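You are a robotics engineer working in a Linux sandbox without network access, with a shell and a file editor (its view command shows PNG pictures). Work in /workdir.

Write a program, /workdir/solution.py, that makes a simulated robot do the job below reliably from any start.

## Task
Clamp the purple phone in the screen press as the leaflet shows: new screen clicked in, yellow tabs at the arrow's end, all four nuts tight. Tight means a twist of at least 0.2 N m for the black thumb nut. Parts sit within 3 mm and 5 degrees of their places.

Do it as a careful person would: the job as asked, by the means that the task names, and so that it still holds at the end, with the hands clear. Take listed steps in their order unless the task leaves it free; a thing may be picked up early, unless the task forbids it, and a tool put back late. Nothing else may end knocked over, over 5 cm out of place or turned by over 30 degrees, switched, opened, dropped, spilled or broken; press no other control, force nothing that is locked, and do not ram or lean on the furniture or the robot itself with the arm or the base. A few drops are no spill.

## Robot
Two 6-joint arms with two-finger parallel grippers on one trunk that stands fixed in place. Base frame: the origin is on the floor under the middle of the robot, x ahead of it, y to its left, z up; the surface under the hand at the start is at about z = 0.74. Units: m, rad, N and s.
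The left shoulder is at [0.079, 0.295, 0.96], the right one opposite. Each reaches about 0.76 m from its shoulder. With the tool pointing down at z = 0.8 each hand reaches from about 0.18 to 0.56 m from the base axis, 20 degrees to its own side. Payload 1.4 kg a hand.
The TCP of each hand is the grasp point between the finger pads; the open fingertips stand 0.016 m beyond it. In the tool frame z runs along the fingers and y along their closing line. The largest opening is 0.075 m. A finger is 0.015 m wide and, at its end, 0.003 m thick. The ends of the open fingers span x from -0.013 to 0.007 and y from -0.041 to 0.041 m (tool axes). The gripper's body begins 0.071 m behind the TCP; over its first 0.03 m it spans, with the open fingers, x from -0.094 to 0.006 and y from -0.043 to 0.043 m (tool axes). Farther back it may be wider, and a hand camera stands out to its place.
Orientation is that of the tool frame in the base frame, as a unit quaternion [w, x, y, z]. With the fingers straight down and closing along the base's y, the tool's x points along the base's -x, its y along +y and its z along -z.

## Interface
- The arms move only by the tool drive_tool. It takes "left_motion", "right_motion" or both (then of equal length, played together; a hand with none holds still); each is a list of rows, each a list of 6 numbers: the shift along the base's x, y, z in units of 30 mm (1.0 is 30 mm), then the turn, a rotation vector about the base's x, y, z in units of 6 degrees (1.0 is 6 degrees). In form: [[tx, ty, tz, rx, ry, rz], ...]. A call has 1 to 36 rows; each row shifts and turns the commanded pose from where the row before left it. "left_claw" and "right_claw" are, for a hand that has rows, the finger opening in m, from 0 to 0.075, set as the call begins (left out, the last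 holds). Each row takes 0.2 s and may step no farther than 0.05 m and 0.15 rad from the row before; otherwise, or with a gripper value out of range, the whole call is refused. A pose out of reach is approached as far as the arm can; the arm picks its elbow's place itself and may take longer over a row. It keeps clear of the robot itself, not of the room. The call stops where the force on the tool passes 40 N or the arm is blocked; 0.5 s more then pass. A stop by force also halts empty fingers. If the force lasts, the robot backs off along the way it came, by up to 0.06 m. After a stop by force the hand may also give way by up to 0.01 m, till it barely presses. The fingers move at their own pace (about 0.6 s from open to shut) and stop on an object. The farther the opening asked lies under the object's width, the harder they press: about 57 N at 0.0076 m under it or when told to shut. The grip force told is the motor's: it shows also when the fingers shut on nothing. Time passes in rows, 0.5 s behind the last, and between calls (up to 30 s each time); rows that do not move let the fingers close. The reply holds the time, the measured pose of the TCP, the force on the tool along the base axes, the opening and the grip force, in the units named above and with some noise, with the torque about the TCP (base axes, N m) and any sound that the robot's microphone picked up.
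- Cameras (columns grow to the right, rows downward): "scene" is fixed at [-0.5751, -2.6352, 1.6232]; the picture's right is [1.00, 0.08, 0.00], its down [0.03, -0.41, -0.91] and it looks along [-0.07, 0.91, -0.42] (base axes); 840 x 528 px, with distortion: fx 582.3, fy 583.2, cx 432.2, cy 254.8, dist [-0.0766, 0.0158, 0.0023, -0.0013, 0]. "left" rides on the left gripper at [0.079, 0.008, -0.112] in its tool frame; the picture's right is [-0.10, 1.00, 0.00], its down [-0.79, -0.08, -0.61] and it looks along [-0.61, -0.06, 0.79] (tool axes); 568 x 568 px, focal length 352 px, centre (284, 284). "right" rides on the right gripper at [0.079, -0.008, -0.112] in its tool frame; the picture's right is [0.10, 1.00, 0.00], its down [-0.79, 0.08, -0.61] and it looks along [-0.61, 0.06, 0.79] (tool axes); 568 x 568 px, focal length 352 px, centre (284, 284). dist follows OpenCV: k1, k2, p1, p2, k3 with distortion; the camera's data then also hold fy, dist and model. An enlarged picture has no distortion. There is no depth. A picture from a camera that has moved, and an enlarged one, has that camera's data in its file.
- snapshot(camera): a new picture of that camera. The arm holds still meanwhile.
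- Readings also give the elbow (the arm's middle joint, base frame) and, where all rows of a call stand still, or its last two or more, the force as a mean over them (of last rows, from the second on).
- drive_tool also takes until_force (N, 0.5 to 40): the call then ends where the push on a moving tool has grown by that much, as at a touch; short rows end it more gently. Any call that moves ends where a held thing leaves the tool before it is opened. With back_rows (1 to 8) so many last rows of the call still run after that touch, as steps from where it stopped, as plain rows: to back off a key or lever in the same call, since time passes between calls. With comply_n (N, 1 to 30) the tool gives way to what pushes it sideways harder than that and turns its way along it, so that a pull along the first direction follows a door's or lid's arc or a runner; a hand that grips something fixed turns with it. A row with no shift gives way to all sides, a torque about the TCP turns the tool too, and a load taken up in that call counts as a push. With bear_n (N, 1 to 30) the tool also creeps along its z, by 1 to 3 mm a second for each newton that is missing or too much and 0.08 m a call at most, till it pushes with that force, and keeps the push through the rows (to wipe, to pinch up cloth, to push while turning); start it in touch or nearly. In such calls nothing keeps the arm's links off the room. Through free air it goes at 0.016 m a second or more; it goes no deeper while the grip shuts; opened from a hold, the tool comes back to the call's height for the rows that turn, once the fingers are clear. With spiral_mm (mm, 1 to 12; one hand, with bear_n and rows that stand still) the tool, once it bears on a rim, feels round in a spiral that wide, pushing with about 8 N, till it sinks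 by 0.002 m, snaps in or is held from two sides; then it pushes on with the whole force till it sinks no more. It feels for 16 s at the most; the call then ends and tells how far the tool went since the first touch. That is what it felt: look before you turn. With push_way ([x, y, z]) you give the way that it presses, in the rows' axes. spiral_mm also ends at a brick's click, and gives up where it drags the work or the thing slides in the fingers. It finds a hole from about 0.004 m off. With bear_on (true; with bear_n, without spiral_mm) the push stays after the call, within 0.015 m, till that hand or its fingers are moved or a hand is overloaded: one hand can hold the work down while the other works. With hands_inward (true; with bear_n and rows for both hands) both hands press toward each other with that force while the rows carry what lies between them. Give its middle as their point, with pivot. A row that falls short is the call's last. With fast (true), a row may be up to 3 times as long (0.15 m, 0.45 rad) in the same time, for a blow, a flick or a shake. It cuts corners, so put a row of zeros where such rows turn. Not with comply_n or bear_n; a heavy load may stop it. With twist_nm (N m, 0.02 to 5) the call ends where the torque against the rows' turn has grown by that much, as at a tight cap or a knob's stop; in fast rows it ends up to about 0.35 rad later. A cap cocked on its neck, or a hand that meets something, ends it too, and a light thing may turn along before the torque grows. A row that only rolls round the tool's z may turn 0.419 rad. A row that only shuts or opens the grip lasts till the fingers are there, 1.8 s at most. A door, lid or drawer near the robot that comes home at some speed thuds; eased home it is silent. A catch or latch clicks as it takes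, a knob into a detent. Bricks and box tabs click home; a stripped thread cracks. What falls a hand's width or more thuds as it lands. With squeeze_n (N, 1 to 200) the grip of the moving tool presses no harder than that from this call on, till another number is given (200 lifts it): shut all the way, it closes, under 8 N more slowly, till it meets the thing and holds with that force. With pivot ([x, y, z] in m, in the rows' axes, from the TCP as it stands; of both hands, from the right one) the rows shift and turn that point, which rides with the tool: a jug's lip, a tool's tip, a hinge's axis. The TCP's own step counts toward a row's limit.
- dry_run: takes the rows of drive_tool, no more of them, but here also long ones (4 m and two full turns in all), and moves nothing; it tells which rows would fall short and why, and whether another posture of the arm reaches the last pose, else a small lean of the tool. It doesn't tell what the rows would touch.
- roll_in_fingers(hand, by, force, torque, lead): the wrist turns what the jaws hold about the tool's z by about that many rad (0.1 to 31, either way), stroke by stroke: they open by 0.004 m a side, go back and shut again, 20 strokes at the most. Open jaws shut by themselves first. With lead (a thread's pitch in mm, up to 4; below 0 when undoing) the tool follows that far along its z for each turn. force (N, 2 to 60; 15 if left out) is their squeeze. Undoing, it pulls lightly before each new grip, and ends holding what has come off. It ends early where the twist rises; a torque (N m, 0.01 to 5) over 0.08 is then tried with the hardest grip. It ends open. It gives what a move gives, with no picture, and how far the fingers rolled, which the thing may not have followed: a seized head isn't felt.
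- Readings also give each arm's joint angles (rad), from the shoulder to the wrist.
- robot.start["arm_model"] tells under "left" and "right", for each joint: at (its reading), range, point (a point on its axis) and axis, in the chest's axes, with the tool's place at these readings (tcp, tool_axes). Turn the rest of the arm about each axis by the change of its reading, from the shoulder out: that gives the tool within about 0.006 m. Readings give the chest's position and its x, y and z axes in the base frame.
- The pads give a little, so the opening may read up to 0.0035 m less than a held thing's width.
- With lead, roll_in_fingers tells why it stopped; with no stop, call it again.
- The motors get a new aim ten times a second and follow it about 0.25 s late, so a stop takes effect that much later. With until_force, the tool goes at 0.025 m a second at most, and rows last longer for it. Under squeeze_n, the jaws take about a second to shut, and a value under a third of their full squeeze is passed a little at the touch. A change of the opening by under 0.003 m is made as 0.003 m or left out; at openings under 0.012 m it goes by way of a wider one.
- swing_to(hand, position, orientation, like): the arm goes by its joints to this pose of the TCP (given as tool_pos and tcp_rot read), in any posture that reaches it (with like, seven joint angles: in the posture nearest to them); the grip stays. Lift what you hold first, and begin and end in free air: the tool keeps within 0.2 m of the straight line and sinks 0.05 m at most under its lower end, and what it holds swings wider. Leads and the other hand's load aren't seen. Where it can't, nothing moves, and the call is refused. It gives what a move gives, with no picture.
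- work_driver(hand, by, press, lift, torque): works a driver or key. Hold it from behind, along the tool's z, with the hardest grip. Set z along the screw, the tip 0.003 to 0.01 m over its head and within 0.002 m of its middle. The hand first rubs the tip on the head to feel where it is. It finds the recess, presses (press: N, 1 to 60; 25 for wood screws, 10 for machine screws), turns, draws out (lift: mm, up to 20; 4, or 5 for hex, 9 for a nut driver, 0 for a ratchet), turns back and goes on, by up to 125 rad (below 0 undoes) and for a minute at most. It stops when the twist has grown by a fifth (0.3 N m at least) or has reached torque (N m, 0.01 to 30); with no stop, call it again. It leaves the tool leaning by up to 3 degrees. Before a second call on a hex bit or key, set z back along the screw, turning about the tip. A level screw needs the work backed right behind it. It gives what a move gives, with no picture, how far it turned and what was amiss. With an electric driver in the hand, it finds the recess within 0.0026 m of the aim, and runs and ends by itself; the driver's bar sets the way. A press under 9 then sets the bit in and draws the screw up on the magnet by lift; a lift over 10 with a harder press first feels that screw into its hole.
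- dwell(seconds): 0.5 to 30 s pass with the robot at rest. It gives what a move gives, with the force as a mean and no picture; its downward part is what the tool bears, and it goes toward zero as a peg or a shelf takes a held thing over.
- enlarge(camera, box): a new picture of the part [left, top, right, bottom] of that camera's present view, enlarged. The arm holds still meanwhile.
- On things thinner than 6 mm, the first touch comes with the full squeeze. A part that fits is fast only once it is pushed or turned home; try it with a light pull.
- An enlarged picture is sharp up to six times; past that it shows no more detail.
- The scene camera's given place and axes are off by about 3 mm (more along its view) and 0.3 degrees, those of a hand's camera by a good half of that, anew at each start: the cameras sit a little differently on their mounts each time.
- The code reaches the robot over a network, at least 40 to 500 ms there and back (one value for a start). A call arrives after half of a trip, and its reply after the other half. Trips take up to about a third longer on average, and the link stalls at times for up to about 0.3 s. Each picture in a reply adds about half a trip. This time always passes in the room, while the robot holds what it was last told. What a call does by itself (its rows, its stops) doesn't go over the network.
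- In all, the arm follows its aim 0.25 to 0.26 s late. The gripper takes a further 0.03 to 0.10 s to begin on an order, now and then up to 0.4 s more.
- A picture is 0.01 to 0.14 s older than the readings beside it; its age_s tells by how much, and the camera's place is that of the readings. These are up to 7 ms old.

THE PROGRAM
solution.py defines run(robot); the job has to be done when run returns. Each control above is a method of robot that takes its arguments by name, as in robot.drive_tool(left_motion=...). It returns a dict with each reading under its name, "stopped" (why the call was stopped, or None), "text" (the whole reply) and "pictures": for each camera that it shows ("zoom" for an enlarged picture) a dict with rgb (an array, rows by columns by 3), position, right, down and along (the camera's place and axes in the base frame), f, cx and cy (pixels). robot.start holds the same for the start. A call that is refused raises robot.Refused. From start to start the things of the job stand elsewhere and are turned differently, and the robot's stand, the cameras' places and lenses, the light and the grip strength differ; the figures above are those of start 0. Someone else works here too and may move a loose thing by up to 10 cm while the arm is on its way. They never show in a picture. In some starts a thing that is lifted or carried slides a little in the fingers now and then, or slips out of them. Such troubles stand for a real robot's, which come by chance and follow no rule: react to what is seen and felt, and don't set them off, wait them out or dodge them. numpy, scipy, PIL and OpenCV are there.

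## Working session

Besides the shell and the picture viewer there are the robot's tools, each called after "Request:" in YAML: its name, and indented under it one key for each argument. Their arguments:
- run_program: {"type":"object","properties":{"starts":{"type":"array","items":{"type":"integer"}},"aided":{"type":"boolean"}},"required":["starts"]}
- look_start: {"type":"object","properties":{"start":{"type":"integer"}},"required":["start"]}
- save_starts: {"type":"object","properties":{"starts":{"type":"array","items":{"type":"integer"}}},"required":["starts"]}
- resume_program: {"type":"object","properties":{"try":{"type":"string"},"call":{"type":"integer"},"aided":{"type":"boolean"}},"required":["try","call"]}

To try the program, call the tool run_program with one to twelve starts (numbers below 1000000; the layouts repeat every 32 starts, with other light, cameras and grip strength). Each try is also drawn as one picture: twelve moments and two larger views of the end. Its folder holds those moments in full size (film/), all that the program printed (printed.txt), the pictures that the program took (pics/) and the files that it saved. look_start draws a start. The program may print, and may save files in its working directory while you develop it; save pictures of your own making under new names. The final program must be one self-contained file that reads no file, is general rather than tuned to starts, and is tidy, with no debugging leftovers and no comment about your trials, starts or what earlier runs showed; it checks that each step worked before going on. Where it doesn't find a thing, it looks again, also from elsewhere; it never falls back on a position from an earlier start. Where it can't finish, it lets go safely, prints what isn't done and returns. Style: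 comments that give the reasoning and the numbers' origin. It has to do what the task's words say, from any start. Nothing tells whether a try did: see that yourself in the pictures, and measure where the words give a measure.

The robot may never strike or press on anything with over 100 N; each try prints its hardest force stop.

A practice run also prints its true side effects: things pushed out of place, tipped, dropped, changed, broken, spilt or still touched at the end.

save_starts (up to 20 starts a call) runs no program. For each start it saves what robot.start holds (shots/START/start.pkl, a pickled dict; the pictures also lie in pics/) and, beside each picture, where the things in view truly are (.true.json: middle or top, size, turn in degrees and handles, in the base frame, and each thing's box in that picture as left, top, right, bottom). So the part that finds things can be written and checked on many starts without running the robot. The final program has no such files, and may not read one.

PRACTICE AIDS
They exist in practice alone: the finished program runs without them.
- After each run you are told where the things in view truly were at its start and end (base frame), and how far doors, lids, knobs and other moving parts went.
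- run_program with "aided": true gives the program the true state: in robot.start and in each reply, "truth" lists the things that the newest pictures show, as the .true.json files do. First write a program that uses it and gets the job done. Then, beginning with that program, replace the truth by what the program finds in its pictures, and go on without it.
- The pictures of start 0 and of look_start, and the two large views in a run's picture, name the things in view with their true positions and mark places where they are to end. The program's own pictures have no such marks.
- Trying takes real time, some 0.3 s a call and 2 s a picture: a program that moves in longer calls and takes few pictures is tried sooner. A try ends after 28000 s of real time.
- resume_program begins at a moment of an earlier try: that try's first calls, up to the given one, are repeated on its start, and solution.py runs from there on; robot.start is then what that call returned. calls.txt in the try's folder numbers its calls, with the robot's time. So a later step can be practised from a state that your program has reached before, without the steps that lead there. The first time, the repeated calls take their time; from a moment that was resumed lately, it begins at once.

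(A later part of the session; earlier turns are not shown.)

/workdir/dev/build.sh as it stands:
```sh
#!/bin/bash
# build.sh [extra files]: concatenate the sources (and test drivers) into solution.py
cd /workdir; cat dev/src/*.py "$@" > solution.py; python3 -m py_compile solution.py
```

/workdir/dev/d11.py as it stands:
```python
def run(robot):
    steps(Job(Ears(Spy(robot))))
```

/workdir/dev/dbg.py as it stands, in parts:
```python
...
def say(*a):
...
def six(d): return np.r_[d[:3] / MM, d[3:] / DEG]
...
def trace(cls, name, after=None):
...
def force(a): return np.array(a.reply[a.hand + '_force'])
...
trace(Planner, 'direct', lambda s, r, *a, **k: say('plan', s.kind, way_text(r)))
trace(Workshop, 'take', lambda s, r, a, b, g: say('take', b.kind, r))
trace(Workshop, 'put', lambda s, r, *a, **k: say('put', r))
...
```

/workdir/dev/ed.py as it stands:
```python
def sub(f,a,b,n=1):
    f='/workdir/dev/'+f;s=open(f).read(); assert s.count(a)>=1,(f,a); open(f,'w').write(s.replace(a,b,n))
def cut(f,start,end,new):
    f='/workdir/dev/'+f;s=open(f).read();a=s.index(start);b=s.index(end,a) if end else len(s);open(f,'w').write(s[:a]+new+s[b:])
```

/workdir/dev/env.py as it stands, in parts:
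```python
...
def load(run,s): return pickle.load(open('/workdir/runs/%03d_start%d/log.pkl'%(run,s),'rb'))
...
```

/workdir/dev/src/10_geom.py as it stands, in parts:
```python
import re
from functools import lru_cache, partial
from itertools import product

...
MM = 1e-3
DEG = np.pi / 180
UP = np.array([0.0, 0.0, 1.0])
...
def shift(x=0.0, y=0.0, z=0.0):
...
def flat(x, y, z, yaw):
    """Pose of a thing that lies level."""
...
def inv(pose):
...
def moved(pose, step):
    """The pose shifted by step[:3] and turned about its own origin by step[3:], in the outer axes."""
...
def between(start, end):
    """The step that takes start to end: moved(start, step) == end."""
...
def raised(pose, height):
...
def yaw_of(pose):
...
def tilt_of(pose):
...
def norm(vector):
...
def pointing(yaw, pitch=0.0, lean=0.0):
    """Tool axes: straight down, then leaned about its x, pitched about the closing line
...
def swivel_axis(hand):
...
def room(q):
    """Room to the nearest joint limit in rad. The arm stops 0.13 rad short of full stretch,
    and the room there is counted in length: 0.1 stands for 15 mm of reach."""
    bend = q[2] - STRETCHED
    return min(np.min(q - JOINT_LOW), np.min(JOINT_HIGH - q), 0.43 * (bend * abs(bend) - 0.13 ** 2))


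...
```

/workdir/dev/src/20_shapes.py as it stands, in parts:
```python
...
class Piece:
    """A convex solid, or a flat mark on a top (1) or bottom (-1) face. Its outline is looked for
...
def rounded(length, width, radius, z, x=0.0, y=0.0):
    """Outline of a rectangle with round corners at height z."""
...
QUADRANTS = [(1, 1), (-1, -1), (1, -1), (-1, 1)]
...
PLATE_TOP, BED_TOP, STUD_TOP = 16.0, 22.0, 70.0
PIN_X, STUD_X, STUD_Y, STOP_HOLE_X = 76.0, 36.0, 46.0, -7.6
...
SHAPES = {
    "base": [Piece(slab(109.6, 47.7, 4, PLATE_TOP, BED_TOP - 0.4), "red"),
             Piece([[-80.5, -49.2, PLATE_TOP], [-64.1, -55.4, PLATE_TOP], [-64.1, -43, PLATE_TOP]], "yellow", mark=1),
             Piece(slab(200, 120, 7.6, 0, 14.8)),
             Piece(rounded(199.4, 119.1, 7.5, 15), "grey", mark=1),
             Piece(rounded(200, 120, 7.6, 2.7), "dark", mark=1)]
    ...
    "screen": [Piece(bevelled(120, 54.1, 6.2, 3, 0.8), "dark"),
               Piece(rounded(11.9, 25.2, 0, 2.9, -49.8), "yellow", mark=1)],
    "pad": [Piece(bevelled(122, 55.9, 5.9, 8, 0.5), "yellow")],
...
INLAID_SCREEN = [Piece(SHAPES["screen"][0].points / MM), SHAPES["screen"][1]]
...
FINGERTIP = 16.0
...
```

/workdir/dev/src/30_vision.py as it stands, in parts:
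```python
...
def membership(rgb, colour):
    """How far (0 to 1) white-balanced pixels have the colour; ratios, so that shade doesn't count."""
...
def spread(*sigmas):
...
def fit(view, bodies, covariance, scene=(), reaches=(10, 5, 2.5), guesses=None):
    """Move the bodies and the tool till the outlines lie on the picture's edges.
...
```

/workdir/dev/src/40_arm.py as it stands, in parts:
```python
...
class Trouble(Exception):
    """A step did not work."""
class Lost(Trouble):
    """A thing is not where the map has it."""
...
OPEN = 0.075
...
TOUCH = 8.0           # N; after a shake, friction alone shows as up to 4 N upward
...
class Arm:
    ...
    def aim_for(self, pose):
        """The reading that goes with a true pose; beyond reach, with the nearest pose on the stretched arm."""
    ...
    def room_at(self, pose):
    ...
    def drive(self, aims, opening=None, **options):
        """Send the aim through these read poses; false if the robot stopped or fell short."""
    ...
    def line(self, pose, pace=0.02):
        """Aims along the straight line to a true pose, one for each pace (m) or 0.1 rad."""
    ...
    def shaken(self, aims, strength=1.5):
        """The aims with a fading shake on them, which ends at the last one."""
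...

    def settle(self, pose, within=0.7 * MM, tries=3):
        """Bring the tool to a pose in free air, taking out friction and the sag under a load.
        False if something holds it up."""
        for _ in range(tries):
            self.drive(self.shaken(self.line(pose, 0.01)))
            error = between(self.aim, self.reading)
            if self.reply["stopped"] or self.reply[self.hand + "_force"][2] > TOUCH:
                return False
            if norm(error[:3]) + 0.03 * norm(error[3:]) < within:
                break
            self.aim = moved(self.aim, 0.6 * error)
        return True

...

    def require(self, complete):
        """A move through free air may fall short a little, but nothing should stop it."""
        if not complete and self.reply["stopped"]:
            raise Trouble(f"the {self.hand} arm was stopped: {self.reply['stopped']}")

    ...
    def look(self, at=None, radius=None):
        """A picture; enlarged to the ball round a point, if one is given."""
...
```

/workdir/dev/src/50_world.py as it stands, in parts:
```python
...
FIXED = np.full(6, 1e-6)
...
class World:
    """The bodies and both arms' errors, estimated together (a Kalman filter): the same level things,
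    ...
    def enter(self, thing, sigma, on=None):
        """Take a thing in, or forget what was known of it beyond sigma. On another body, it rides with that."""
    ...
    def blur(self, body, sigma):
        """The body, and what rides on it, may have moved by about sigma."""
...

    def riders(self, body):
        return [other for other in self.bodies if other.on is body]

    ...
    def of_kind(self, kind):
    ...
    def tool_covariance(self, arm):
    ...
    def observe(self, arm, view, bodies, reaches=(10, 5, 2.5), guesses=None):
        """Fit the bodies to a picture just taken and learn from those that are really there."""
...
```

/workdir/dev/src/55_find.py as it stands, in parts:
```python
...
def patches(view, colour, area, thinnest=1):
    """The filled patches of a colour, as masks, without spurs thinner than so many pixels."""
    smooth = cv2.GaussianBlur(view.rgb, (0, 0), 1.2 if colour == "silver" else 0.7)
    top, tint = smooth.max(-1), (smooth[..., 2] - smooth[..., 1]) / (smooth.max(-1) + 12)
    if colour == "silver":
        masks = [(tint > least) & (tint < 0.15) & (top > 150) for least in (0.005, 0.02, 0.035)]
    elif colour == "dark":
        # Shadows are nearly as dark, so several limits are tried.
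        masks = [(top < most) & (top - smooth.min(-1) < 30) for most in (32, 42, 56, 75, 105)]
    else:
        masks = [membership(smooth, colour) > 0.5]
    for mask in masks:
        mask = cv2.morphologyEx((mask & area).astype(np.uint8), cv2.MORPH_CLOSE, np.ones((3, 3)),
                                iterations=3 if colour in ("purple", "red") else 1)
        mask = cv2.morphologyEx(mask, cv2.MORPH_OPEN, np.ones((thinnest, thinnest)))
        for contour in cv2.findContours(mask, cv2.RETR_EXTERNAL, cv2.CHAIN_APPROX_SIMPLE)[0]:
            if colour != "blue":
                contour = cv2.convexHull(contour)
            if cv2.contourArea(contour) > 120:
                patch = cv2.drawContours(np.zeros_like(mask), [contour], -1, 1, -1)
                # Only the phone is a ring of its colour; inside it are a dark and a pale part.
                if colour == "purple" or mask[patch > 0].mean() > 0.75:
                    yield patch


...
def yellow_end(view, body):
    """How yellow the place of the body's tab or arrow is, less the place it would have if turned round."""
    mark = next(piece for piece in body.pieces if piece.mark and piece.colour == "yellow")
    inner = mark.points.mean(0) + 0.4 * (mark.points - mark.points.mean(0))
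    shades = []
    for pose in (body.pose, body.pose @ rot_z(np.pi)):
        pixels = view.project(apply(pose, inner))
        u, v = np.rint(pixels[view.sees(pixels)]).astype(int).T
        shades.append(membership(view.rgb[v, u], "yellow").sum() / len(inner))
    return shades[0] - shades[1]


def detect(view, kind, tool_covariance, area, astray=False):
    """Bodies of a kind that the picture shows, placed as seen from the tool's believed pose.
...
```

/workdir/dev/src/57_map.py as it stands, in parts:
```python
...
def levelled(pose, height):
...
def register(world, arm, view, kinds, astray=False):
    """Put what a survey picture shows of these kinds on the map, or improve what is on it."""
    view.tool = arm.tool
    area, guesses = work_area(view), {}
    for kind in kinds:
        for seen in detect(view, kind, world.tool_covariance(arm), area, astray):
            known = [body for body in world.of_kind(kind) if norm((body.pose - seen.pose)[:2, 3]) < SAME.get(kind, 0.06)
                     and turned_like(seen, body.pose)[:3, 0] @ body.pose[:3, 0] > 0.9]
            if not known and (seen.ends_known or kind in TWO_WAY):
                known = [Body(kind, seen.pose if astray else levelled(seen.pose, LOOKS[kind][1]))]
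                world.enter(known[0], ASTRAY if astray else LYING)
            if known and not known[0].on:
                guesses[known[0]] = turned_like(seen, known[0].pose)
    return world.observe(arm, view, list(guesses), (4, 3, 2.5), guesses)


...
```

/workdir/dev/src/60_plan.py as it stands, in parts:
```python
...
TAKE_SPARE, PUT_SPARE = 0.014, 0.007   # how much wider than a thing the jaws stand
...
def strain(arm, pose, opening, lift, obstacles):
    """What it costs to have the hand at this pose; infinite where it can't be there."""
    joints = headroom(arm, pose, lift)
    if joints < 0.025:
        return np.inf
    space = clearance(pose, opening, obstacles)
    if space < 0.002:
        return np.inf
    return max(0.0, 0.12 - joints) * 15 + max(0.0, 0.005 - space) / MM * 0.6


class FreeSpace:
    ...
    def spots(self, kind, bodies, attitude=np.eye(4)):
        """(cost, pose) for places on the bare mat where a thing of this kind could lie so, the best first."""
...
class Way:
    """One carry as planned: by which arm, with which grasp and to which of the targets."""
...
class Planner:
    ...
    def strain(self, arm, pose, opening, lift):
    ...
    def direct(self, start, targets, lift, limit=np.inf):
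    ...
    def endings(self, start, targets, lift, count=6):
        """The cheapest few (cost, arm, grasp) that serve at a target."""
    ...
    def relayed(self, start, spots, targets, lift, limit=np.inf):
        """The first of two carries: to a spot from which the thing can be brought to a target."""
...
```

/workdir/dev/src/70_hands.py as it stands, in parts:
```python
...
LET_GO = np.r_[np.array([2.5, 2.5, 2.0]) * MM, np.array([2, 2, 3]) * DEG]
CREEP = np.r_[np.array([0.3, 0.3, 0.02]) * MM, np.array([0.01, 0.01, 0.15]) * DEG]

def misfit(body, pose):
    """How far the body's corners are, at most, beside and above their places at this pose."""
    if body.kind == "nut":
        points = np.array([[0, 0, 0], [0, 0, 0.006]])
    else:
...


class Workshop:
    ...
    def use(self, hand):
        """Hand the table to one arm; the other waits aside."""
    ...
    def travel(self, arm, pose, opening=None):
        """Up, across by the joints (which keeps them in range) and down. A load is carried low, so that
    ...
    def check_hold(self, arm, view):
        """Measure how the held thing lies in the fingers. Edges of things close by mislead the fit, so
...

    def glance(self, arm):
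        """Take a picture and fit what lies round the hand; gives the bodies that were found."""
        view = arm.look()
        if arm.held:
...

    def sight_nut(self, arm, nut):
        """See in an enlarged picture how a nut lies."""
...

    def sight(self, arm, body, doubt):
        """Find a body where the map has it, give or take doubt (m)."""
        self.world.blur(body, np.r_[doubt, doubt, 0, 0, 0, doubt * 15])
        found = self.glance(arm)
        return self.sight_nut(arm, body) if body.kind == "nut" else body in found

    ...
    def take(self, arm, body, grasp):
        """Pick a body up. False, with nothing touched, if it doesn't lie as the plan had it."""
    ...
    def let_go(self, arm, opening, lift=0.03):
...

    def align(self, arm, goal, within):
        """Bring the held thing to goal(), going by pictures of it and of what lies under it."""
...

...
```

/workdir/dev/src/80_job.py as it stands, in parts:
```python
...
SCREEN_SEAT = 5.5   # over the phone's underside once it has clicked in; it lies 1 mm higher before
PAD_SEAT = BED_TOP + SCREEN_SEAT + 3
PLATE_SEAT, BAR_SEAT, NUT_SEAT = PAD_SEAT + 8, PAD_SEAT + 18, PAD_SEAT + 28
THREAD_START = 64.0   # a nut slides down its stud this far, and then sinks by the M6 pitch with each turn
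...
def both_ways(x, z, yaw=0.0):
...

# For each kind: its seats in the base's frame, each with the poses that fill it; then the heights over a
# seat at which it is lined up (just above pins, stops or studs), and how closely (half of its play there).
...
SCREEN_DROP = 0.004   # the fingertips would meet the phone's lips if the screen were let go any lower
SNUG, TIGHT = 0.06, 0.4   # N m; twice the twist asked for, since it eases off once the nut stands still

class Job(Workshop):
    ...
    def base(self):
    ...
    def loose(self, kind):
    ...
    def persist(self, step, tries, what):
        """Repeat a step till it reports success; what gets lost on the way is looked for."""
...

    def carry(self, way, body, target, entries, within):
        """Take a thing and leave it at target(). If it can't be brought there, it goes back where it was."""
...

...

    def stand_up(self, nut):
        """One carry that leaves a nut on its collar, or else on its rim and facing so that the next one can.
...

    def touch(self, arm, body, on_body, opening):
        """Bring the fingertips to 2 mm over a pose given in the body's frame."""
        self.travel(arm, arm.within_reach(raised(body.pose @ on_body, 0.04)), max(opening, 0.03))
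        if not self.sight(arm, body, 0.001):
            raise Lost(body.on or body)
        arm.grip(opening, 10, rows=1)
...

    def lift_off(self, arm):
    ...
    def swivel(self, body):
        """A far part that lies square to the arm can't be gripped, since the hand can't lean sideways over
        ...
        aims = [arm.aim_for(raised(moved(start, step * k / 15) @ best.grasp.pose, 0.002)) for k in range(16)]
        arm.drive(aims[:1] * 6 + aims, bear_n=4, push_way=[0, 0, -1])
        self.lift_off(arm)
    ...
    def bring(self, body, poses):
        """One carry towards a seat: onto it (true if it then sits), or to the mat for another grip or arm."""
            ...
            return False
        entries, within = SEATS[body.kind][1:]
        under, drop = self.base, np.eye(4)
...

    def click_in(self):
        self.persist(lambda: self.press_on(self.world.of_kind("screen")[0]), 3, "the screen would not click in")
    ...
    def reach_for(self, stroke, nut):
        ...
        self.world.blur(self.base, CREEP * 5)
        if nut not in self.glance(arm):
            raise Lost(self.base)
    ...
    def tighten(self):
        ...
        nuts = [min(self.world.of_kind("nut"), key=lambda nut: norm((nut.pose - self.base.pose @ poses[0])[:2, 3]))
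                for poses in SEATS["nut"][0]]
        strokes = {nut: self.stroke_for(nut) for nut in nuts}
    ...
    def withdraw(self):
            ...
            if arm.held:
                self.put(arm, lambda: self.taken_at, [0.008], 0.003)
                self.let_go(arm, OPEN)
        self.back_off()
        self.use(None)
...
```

```bash
cd /workdir/dev && cat > p32.py <<'EOF'
from ed import *
sub('src/10_geom.py','import re\n','import re\nfrom collections import namedtuple\n')
sub('src/10_geom.py','''The arm stops 0.13 rad short of full stretch,
    and the room there is counted in length: 0.1 stands for 15 mm of reach."""''','''Within 0.28 rad of full stretch the arm can't be placed
    finely, and the room there is counted in length: 0.1 stands for 15 mm of reach."""''')
sub('src/10_geom.py','- 0.13 ** 2','- 0.28 ** 2')
sub('src/60_plan.py','max(0.0, 0.12 - joints) * 15','max(0.0, 0.11 - joints) * 30')
sub('src/20_shapes.py','Piece(rounded(11.9, 25.2, 0, 2.9, -49.8), "yellow", mark=1)','Piece(rounded(11.9, 25.2, 0, 2.9, -49.8), "tab", mark=1)')
sub('src/30_vision.py','''    if colour == "silver":
''','''    if colour == "tab":
        # Glare on the glass bleaches the yellow, but leaves it lighter than the black round it.
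        return brightness + membership(rgb, "yellow")
    if colour == "silver":
''')
sub('src/55_find.py','piece.colour == "yellow")','piece.colour in ("yellow", "tab"))')
cut('src/40_arm.py','    def settle(','    def require(','''    def settle(self, pose, within=0.6 * MM):
        """Bring the tool to a pose in free air, taking out friction and the sag under a load.
        False if something holds it up."""
        for _ in range(4):
            self.drive(self.shaken(self.line(pose, 0.01)))
            if self.reply["stopped"] or self.reply[self.hand + "_force"][2] > TOUCH:
                return False
            error = between(self.aim, self.reading)
            off = norm(error[:2]) + 0.3 * abs(error[2]) + 0.03 * norm(error[3:])
            if off < within:
                break
            # A small error is mostly chance, so less of it is fed back.
            self.aim = moved(self.aim, (0.4 if off < 2 * MM else 0.8) * error)
        return True

    def bear_down(self, aims, force, **options):
        """Go through the aims while the tool sinks, truly plumb, till it bears with this force."""
        way = between(self.aim_for(self.tool), self.aim_for(raised(self.tool, -0.01)))[:3]
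        self.drive(aims, bear_n=force, push_way=[float(v) for v in way / norm(way)], **options)
        self.aim = self.reading

    def within_reach(self, pose, most=28 * DEG, load=np.eye(4)):
        """The pose (of the tool, or of a load in it), leaned outward as far as it takes to reach it."""
        outward = pose[:3, 3] - swivel_axis(self.hand)
        axis = np.cross(outward, UP) / norm(outward[:2])
        tried = [moved(pose, np.r_[0, 0, 0, axis * angle]) for angle in np.linspace(0, most, 15)]
        return max(tried, key=lambda lean: min(self.room_at(lean @ inv(load)), 0.02))

''')
# the base always lies on the mat
sub('src/57_map.py','''    for kind in kinds:
        for seen in detect(view, kind, world.tool_covariance(arm), area, astray):''','''    for kind in kinds:
        leaning = astray and kind != "base"
        for seen in detect(view, kind, world.tool_covariance(arm), area, leaning):''')
sub('src/57_map.py','seen.pose if astray else','seen.pose if leaning else')
sub('src/57_map.py','ASTRAY if astray else','ASTRAY if leaning else')
sub('src/50_world.py','''    def riders(self, body):''','''    def move(self, body, change):
        for other in [body] + self.riders(body):
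            other.pose = change @ other.pose

    def riders(self, body):''')
sub('src/70_hands.py','''

def misfit(''','''# How a thing is brought to a place: the heights over it at which it is lined up (just above pins, stops or
# studs), how closely if it can be and at worst, and the height under which its guides have caught it.
Entry = namedtuple("Entry", "heights within worst caught")
ONTO_MAT = Entry([0.012], 3 * MM, 0.02, 0.007)


def misfit(''')
cut('src/70_hands.py','    def glance(','    def sight_nut(','''    def catch_up(self, arm, view, body):
        """Edges close by would hold a fit that is some millimetres off, so a wide search is tried against it."""
        start, tool = body.pose, view.tool
        merits = []
        for doubt, reaches in ((2 * MM, (6, 2.5)), (10 * MM, (28, 14, 7, 2.5))):
            covariance = spread([doubt, doubt, 0.1 * MM, 1e-3, 1e-3, 10 * doubt], FIXED)
            covariance[6:, 6:] += self.world.tool_covariance(arm)
            fit(view, [body], covariance, self.world.bodies, reaches)
            merits.append(body.merit)
            seen, body.pose, view.tool = tool @ inv(view.tool) @ body.pose, start, tool
            if merits[0] > 0.35:
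                return
        if merits[1] > max(merits[0] + 0.08, 0.1):
            self.world.move(body, levelled(seen, 0) @ inv(levelled(start, 0)))
            self.world.blur(body, CREEP * 10)

    def glance(self, arm, sought=None):
        """Take a picture and fit what lies round the hand; gives the bodies that were found."""
        view = arm.look()
        if arm.held:
            self.check_hold(arm, view)
        if sought and sought.kind != "nut":
            self.catch_up(arm, view, sought)
        bodies = [body for body in self.world.bodies if body is not arm.held and (body.on or body.kind != "nut")
                  and norm((body.pose - view.tool)[:2, 3]) < (0.03 if body.kind == "nut" else 0.25)]
        for body in bodies:
            if body.kind != "nut":
                self.world.blur(body, CREEP / 2 if body.on else CREEP)
        return self.world.observe(arm, view, bodies)

''')
sub('src/70_hands.py','''        found = self.glance(arm)
        return self.sight_nut''','''        found = self.glance(arm, body)
        return self.sight_nut''')
cut('src/70_hands.py','    def align(',None,'''    def align(self, arm, goal, entry, anchor):
        """Bring the held thing to goal(), going by pictures of it and of what lies under it.
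        At the end of the arm's reach, 2 degrees of lean gain 8 mm, and the parts' play allows that."""
        def wanted():
            return arm.within_reach(goal(), 2 * DEG, arm.in_hand)

        for _ in range(6):
            if arm.room_at(wanted() @ inv(arm.in_hand)) < -0.02 or not arm.settle(wanted() @ inv(arm.in_hand)):
                return False
            self.glance(arm, anchor)
            off = misfit(arm.held, wanted())[0]
            if off < entry.within:
                break
        return off < entry.worst

    def hover(self, arm, pose, anchor):
        """Bring the held thing over a pose, and make sure that the body it is to go on is still there."""
        for height in (0.015, 0.035, 0.06):
            self.travel(arm, arm.within_reach(raised(pose @ inv(arm.in_hand), height)))
            if anchor in self.glance(arm, anchor) or anchor is None:
                return
        raise Lost(anchor)

    def put(self, arm, target, entry, anchor=None):
        """Lower the held thing to target(): lined up by sight, then wiggled in, or else felt in by a spiral."""
        body = arm.held

        def caught():
            return misfit(body, target())[1] < entry.caught

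        for _ in range(3):
            body.pieces = SHAPES[body.kind]
            self.hover(arm, raised(target(), entry.heights[0]), anchor)
            for height in entry.heights:
                if body.kind == "screen" and height < 0.01:
                    body.pieces = INLAID_SCREEN
                if not self.align(arm, lambda: raised(target(), height), entry, anchor):
                    break
            else:
                if not caught():
                    arm.bear_down(arm.shaken([arm.aim] * 9), 3)
                    self.glance(arm, anchor)
                if not caught():
                    arm.bear_down([arm.aim] * 3, 5, spiral_mm=4)
                    self.glance(arm, anchor)
                if caught():
                    return True
        return False
''')
cut('src/80_job.py','# For each kind: its seats','SNUG, TIGHT','''# For each kind: its seats in the base's frame, each with the poses that fill it.
SEATS = {"stop": [[flat(-s * (PIN_X + STOP_HOLE_X) * MM, 0, PLATE_TOP * MM, (s < 0) * np.pi)] for s in (1, -1)],
         "phone": [[shift(z=BED_TOP * MM)]],
         "screen": [[shift(z=(BED_TOP + SCREEN_SEAT) * MM)]],
         "pad": [both_ways(0, PAD_SEAT)],
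         "plate": [both_ways(0, PLATE_SEAT)],
         "bar": [both_ways(s * STUD_X, BAR_SEAT, np.pi / 2) for s in (1, -1)],
         "nut": [[flat(i * STUD_X * MM, j * STUD_Y * MM, THREAD_START * MM, turn * DEG) for turn in range(0, 360, 15)]
                 for i, j in QUADRANTS]}
# Bevels on pins, stops and studs take up about 3 mm. The screen has only 1.2 mm of play, and it is let go
# 5 mm over its seat, since the fingertips would meet the phone's lips any lower.
ENTRIES = {"stop": Entry([0.015], 0.9 * MM, 3 * MM, 0.007),
           "phone": Entry([0.023], 1.2 * MM, 3 * MM, 0.010),
           "screen": Entry([0.017, 0.005], 0.7 * MM, 1.2 * MM, 0.009),
           "pad": Entry([0.015], 1.2 * MM, 2.5 * MM, 0.007),
           "plate": Entry([0.008], 0.9 * MM, 2 * MM, 0.003),
           "bar": Entry([0.024], 0.9 * MM, 3 * MM, 0.012),
           "nut": Entry([0.009], 0.8 * MM, 2.5 * MM, 0.004)}
SEATED = np.r_[np.array([1.2, 1.2, 0.3]) * MM, np.array([0.2, 0.2, 1.0]) * DEG]
JAMMED = np.r_[np.array([1.2, 1.2, 2.0]) * MM, np.array([1.2, 1.2, 1.0]) * DEG]
ON_STUD = np.r_[np.array([0.25, 0.25, 1.0]) * MM, np.array([1.0, 1.0, 0.01]) * DEG]
''')
cut('src/80_job.py','    def carry(','    def stand_up(','''    def carry(self, way, body, target, entry, anchor=None):
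        """Take a thing and leave it at target(). If it can't be brought there, it goes back where it was."""
        arm, arrived = self.use(way.arm.hand), False
        if not self.take(arm, body, way.grasp):
            return False
        try:
            arrived = self.put(arm, target, entry, anchor)
        except Lost as lost:
            # A thing that slips out right over its place may have fallen into it.
            arrived = lost.body is body and misfit(body, target())[0] < 0.004
            if not arrived:
                raise
        finally:
            if arm.held and not arrived:
                self.failed.append(target() @ way.grasp.pose)
                self.put_back(arm)
        self.let_go(arm, way.grasp.after, 0.04)
        return arrived

    def put_back(self, arm):
        self.lift_off(arm)
        self.put(arm, lambda: self.taken_at, ONTO_MAT)
        self.let_go(arm, min(OPEN, arm.width + PUT_SPARE))

    def set_down(self, way, body):
        """Carry a thing to a place on the mat."""
        if self.carry(way, body, lambda: way.target, ONTO_MAT):
            body.pose = levelled(body.pose, 0) if tilt_of(way.target) < 30 * DEG else way.target
            self.world.enter(body, SEATED * [3, 3, 1, 1, 1, 3])

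    def sits(self, arm, body, seat):
        """Whether the thing just let go shows on its seat; if so, it rides on the base from now on.
        The screen's tab may be hidden; its proof is the click."""
        left, body.pose = body.pose, self.base.pose @ seat
        for other in self.world.riders(self.base):
            self.world.blur(other, CREEP * 2)
        self.world.enter(body, {"nut": ON_STUD, "screen": SEATED}.get(body.kind, JAMMED), self.base)
        found = body in self.glance(arm, self.base) or body.kind == "screen"
        if found and max(misfit(body, self.base.pose @ seat)) < 0.0035:
            if body.kind != "nut":
                seen = inv(self.base.pose) @ body.pose
                body.pose = self.base.pose @ flat(*seen[:2, 3], seat[2, 3], yaw_of(seen))
                self.world.enter(body, SEATED, self.base)
            return True
        body.pose, body.pieces = left, SHAPES[body.kind]
        self.world.enter(body, LET_GO)
        return False

''')
sub('src/80_job.py','''        if not self.sight(arm, body, 0.001):
            raise Lost(body.on or body)''','''        if not self.sight(arm, body.on or body, 0.001):
            raise Lost(body.on or body)''')
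sub('src/80_job.py','arm.drive(aims[:1] * 6 + aims, bear_n=4, push_way=[0, 0, -1])','arm.bear_down(aims[:1] * 6 + aims, 4)')
cut('src/80_job.py','        entries, within = SEATS','    def click_in(','''        entry, under, offset = ENTRIES[body.kind], self.base, np.eye(4)
        if body.kind == "screen":
            under, offset = self.world.of_kind("phone")[0], shift(z=-BED_TOP * MM)
        planner, targets = self.planner(body), [(0.0, under.pose @ offset @ pose) for pose in poses]
        lift = entry.heights[0]
        way = planner.direct(body.pose, targets, lift)
        relay = planner.relayed(body.pose, self.spots(body), targets, lift, way.cost - 2) if way.cost > 4 else Way()
        if relay.arm:
            self.set_down(relay, body)
        elif way.arm:
            return (self.carry(way, body, lambda: under.pose @ offset @ poses[way.index], entry, self.base)
                    and self.sits(way.arm, body, poses[way.index]))
        elif body.kind in ("phone", "screen", "pad", "plate") and planner.endings(body.pose, targets, lift):
            self.swivel(body)
        else:
            raise Trouble(f"the {body.kind} or its place is out of reach")
        return False

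    def install(self, kind):
        """Fill the seats of a kind, the far ones first: later a part in front would be in the hand's way."""
        for poses in sorted(SEATS[kind], key=lambda poses: -(self.base.pose @ poses[0])[0, 3]):
            self.persist(lambda: self.bring(self.loose(kind)[0], poses), 10, f"the {kind} would not go onto its place")

    def press_on(self, body):
        """Press on the middle of a part in the press, harder each time, till the screen snaps in.
        A screen that lies on one of the phone's lips is rubbed round in circles till it drops between them."""
        planner, top = self.planner(body), body.pieces[0].points[:, 2].max() + 0.003
        options = [(abs(pitch) / 15 + planner.strain(arm, body.pose @ tips, 0.0, 0.02), arm, tips)
                   for arm, yaw, pitch in product(self.arms.values(), range(0, 360, 15), range(-20, 51, 10))
                   for tips in [shift(z=top) @ pointing(yaw * DEG, pitch * DEG) @ shift(z=-FINGERTIP * MM)]]
        cost, arm, tips = min(options, key=lambda item: item[0] - 0.5 * min(item[1].room_at(body.pose @ item[2]), 0.6))
        if not np.isfinite(cost):
            raise Trouble(f"the {body.kind} is out of reach")
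        self.touch(self.use(arm.hand), body, tips, 0.0)
        for radius, push in ((0, 20), (0, 25), (3 * MM, 25), (5 * MM, 30)):
            if self.robot.clicked:
                break
            if radius and body.kind == "screen":
                arm.bear_down([shift(radius * np.cos(a), radius * np.sin(a)) @ arm.aim for a in np.arange(24) * 0.5]
                              + [arm.aim], 3)
            arm.bear_down([arm.aim] * 12, push)
        self.lift_off(arm)
        return self.robot.clicked

''')
sub('src/80_job.py','SEATS["nut"][0]]','SEATS["nut"]]')
sub('src/80_job.py','''                self.put(arm, lambda: self.taken_at, [0.008], 0.003)
                self.let_go(arm, OPEN)
''','''                self.put_back(arm)
''')
sub('src/80_job.py','if nut not in self.glance(arm):','if nut not in self.glance(arm, self.base):')
sub('dbg.py',"trace(Workshop, 'take',","""trace(Arm, 'bear_down', lambda s, r, aims, f, **k: say('bear', f, k, 'z', round(s.tool[2, 3] / MM, 1), 'F', force(s), 't', round(s.reply['time_s'])))
_move = World.move
def move(self, body, change):
    say('caught up', body.kind, six(between(body.pose, change @ body.pose))); _move(self, body, change)
World.move = move
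trace(Workshop, 'take',""")
EOF
python3 p32.py && ./build.sh dev/dbg.py dev/d11.py && cat t14.py && time python3 t14.py 2>&1 | tail -40
```

```text
from truthworld import *
def describe(g):
    R = g.pose[:3, :3]
    return f'p{np.arctan2(-R[2,0],-R[2,2])/DEG:.0f}'+('l' if abs(R[2,1])>.01 else '')+('s' if g.approach is not g.pose else '')
for s in (map(int,sys.argv[1:]) if sys.argv[1:] else range(32)):
    w=truth_world(s);base=w.world.of_kind('base')[0];o=f'{s:2d}';t0=time.time()
    seats={'stop':[flat(-k*(PIN_X+STOP_HOLE_X)*MM,0,PLATE_TOP*MM,(k<0)*np.pi) for k in (1,-1)],'phone':[shift(z=.022)],'screen':[shift(z=.0315)],
      'pad':[flat(0,0,.031,a) for a in (0,np.pi)],'plate':[flat(0,0,.039,a) for a in (0,np.pi)],'bar':[flat(x,0,.049,a) for x in(-.036,.036) for a in (np.pi/2,-np.pi/2)]}
    lifts=dict(stop=.015,phone=.023,screen=.014,pad=.014,plate=.008,bar=.024)
    for k in seats:
        for b in w.world.of_kind(k):
            T=[(0,base.pose@p) for p in seats[k]];far=max(p[0,3] for _,p in T);T=[t for t in T if t[1][0,3]>far-1e-4]
            P=Planner(w.arms.values(),k,w.obstacles(b));way=P.direct(b.pose,T,lifts[k]);tag=''
            if way.cost>4:
                r=P.relayed(b.pose,w.free.spots(k,[x for x in w.world.bodies if x is not b]),T,lifts[k],way.cost-2)
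                if r.arm: tag=f'{r.arm.hand[0]}{r.cost:.0f}{describe(r.grasp)}>';way=P.direct(r.target,T,lifts[k])
            if way.cost>2 or tag: o+=f' {k[:3]}:{tag}'+(f'{way.arm.hand[0]}{way.cost:.0f}{describe(way.grasp)}' if way.arm else 'X')
            b.pose=T[way.index or 0][1];seats[k]=[p for p in seats[k] if norm(apply(base.pose@p,[0,0,0])-b.pose[:3,3])>.01]
    print(o,f'{time.time()-t0:.0f}s',flush=True)
 0 pla:r1p-0>l0p-0 bar:l3p40 2s
 1 pad:l3p-10 pla:r3p30>l0p-0 bar:l3p50 3s
 2 sto:l2p10 pad:l2p30 pla:r1p10>l0p-0 bar:l3p40 2s
 3 pla:r2p-20>l0p-0 bar:l3p40 2s
 4 pla:r3p40 bar:l3p50 bar:l2p30 1s
 5 pla:r4p50 bar:l3p40 1s
 6 pla:r4p40 bar:l2p30 1s
 7 sto:l3p-0>l3p30 pho:l2p20 scr:l2p30 pad:l3p30 pla:r6p-20s>l2p30 bar:r3p40 bar:l3p50 4s
 8 0s
 9 pla:l3p40 0s
10 pho:l3p-0>l2p10 scr:l2p-0s 3s
11 pla:r1p-10>l0p-0 bar:l3p40 1s
12 sto:l3p20 sto:l2p10 pla:r0p-0>l0p-0 bar:r3p40 bar:l3p30 2s
13 sto:l3p20 sto:l2p10 pad:l2p30 pla:r7p50 bar:l4p50 bar:l3p40 3s
14 0s
15 pho:l3p-0>l2p10 scr:l2p-0 2s
16 pla:r2p30 bar:r1p-0>l1p10 bar:r2p-20 2s
17 sto:l2p10 pla:r2p-10>l0p-0 1s
18 bar:r3p-20 1s
19 pad:l4p40 pla:l7p50s 2s
20 pla:r0p-0>l0p-0 1s
21 scr:l2p30 pad:X pla:X bar:l6p50 bar:l3p40 4s
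22 pad:l3p40 pla:l4p50 1s
23 sto:l4p30 pad:l3p30 pla:r4p-10s>l1p20 bar:r5p50 bar:r3p40 7s
24 sto:l2p10 pho:l3p-0>l2p10 scr:l3p-0s pla:r0p-0>l0p-0 4s
25 sto:l2p-0>l1p20 pad:l7p40s pla:l6p50s 3s
26 sto:l2p-0>l1p10 pho:l4p30 scr:l3p30 pad:X pla:X bar:r3p-10>l1p20 bar:r2p-0>l1p20 12s
27 pla:r1p-10>l0p-0 1s
28 pho:l5p30s scr:l2p-10 pad:l2p30 pla:r5p-10s>l2p-10 bar:l4p40 bar:l3p40 7s
29 sto:l4p30 pho:l4p-0>l2p10 scr:l6p30>l2p10 pad:l7p50s pla:X bar:r15p50>l11p50l 16s
30 sto:X pho:l3p30 scr:l2p30 pad:X pla:X bar:X bar:r4p50 6s
31 pla:l4p-20 0s
real	1m40.922s
user	1m39.940s
sys	0m0.576s
```

```bash
cd /workdir/dev && python3 - <<'EOF'
from ed import *
sub('src/80_job.py','''        self.let_go(arm, way.grasp.after, 0.04)
        return arrived''','''        if arrived:
            self.let_go(arm, way.grasp.after, 0.04)
        return arrived''')
EOF
./build.sh dev/dbg.py dev/d11.py
```

```text
(no output)
```

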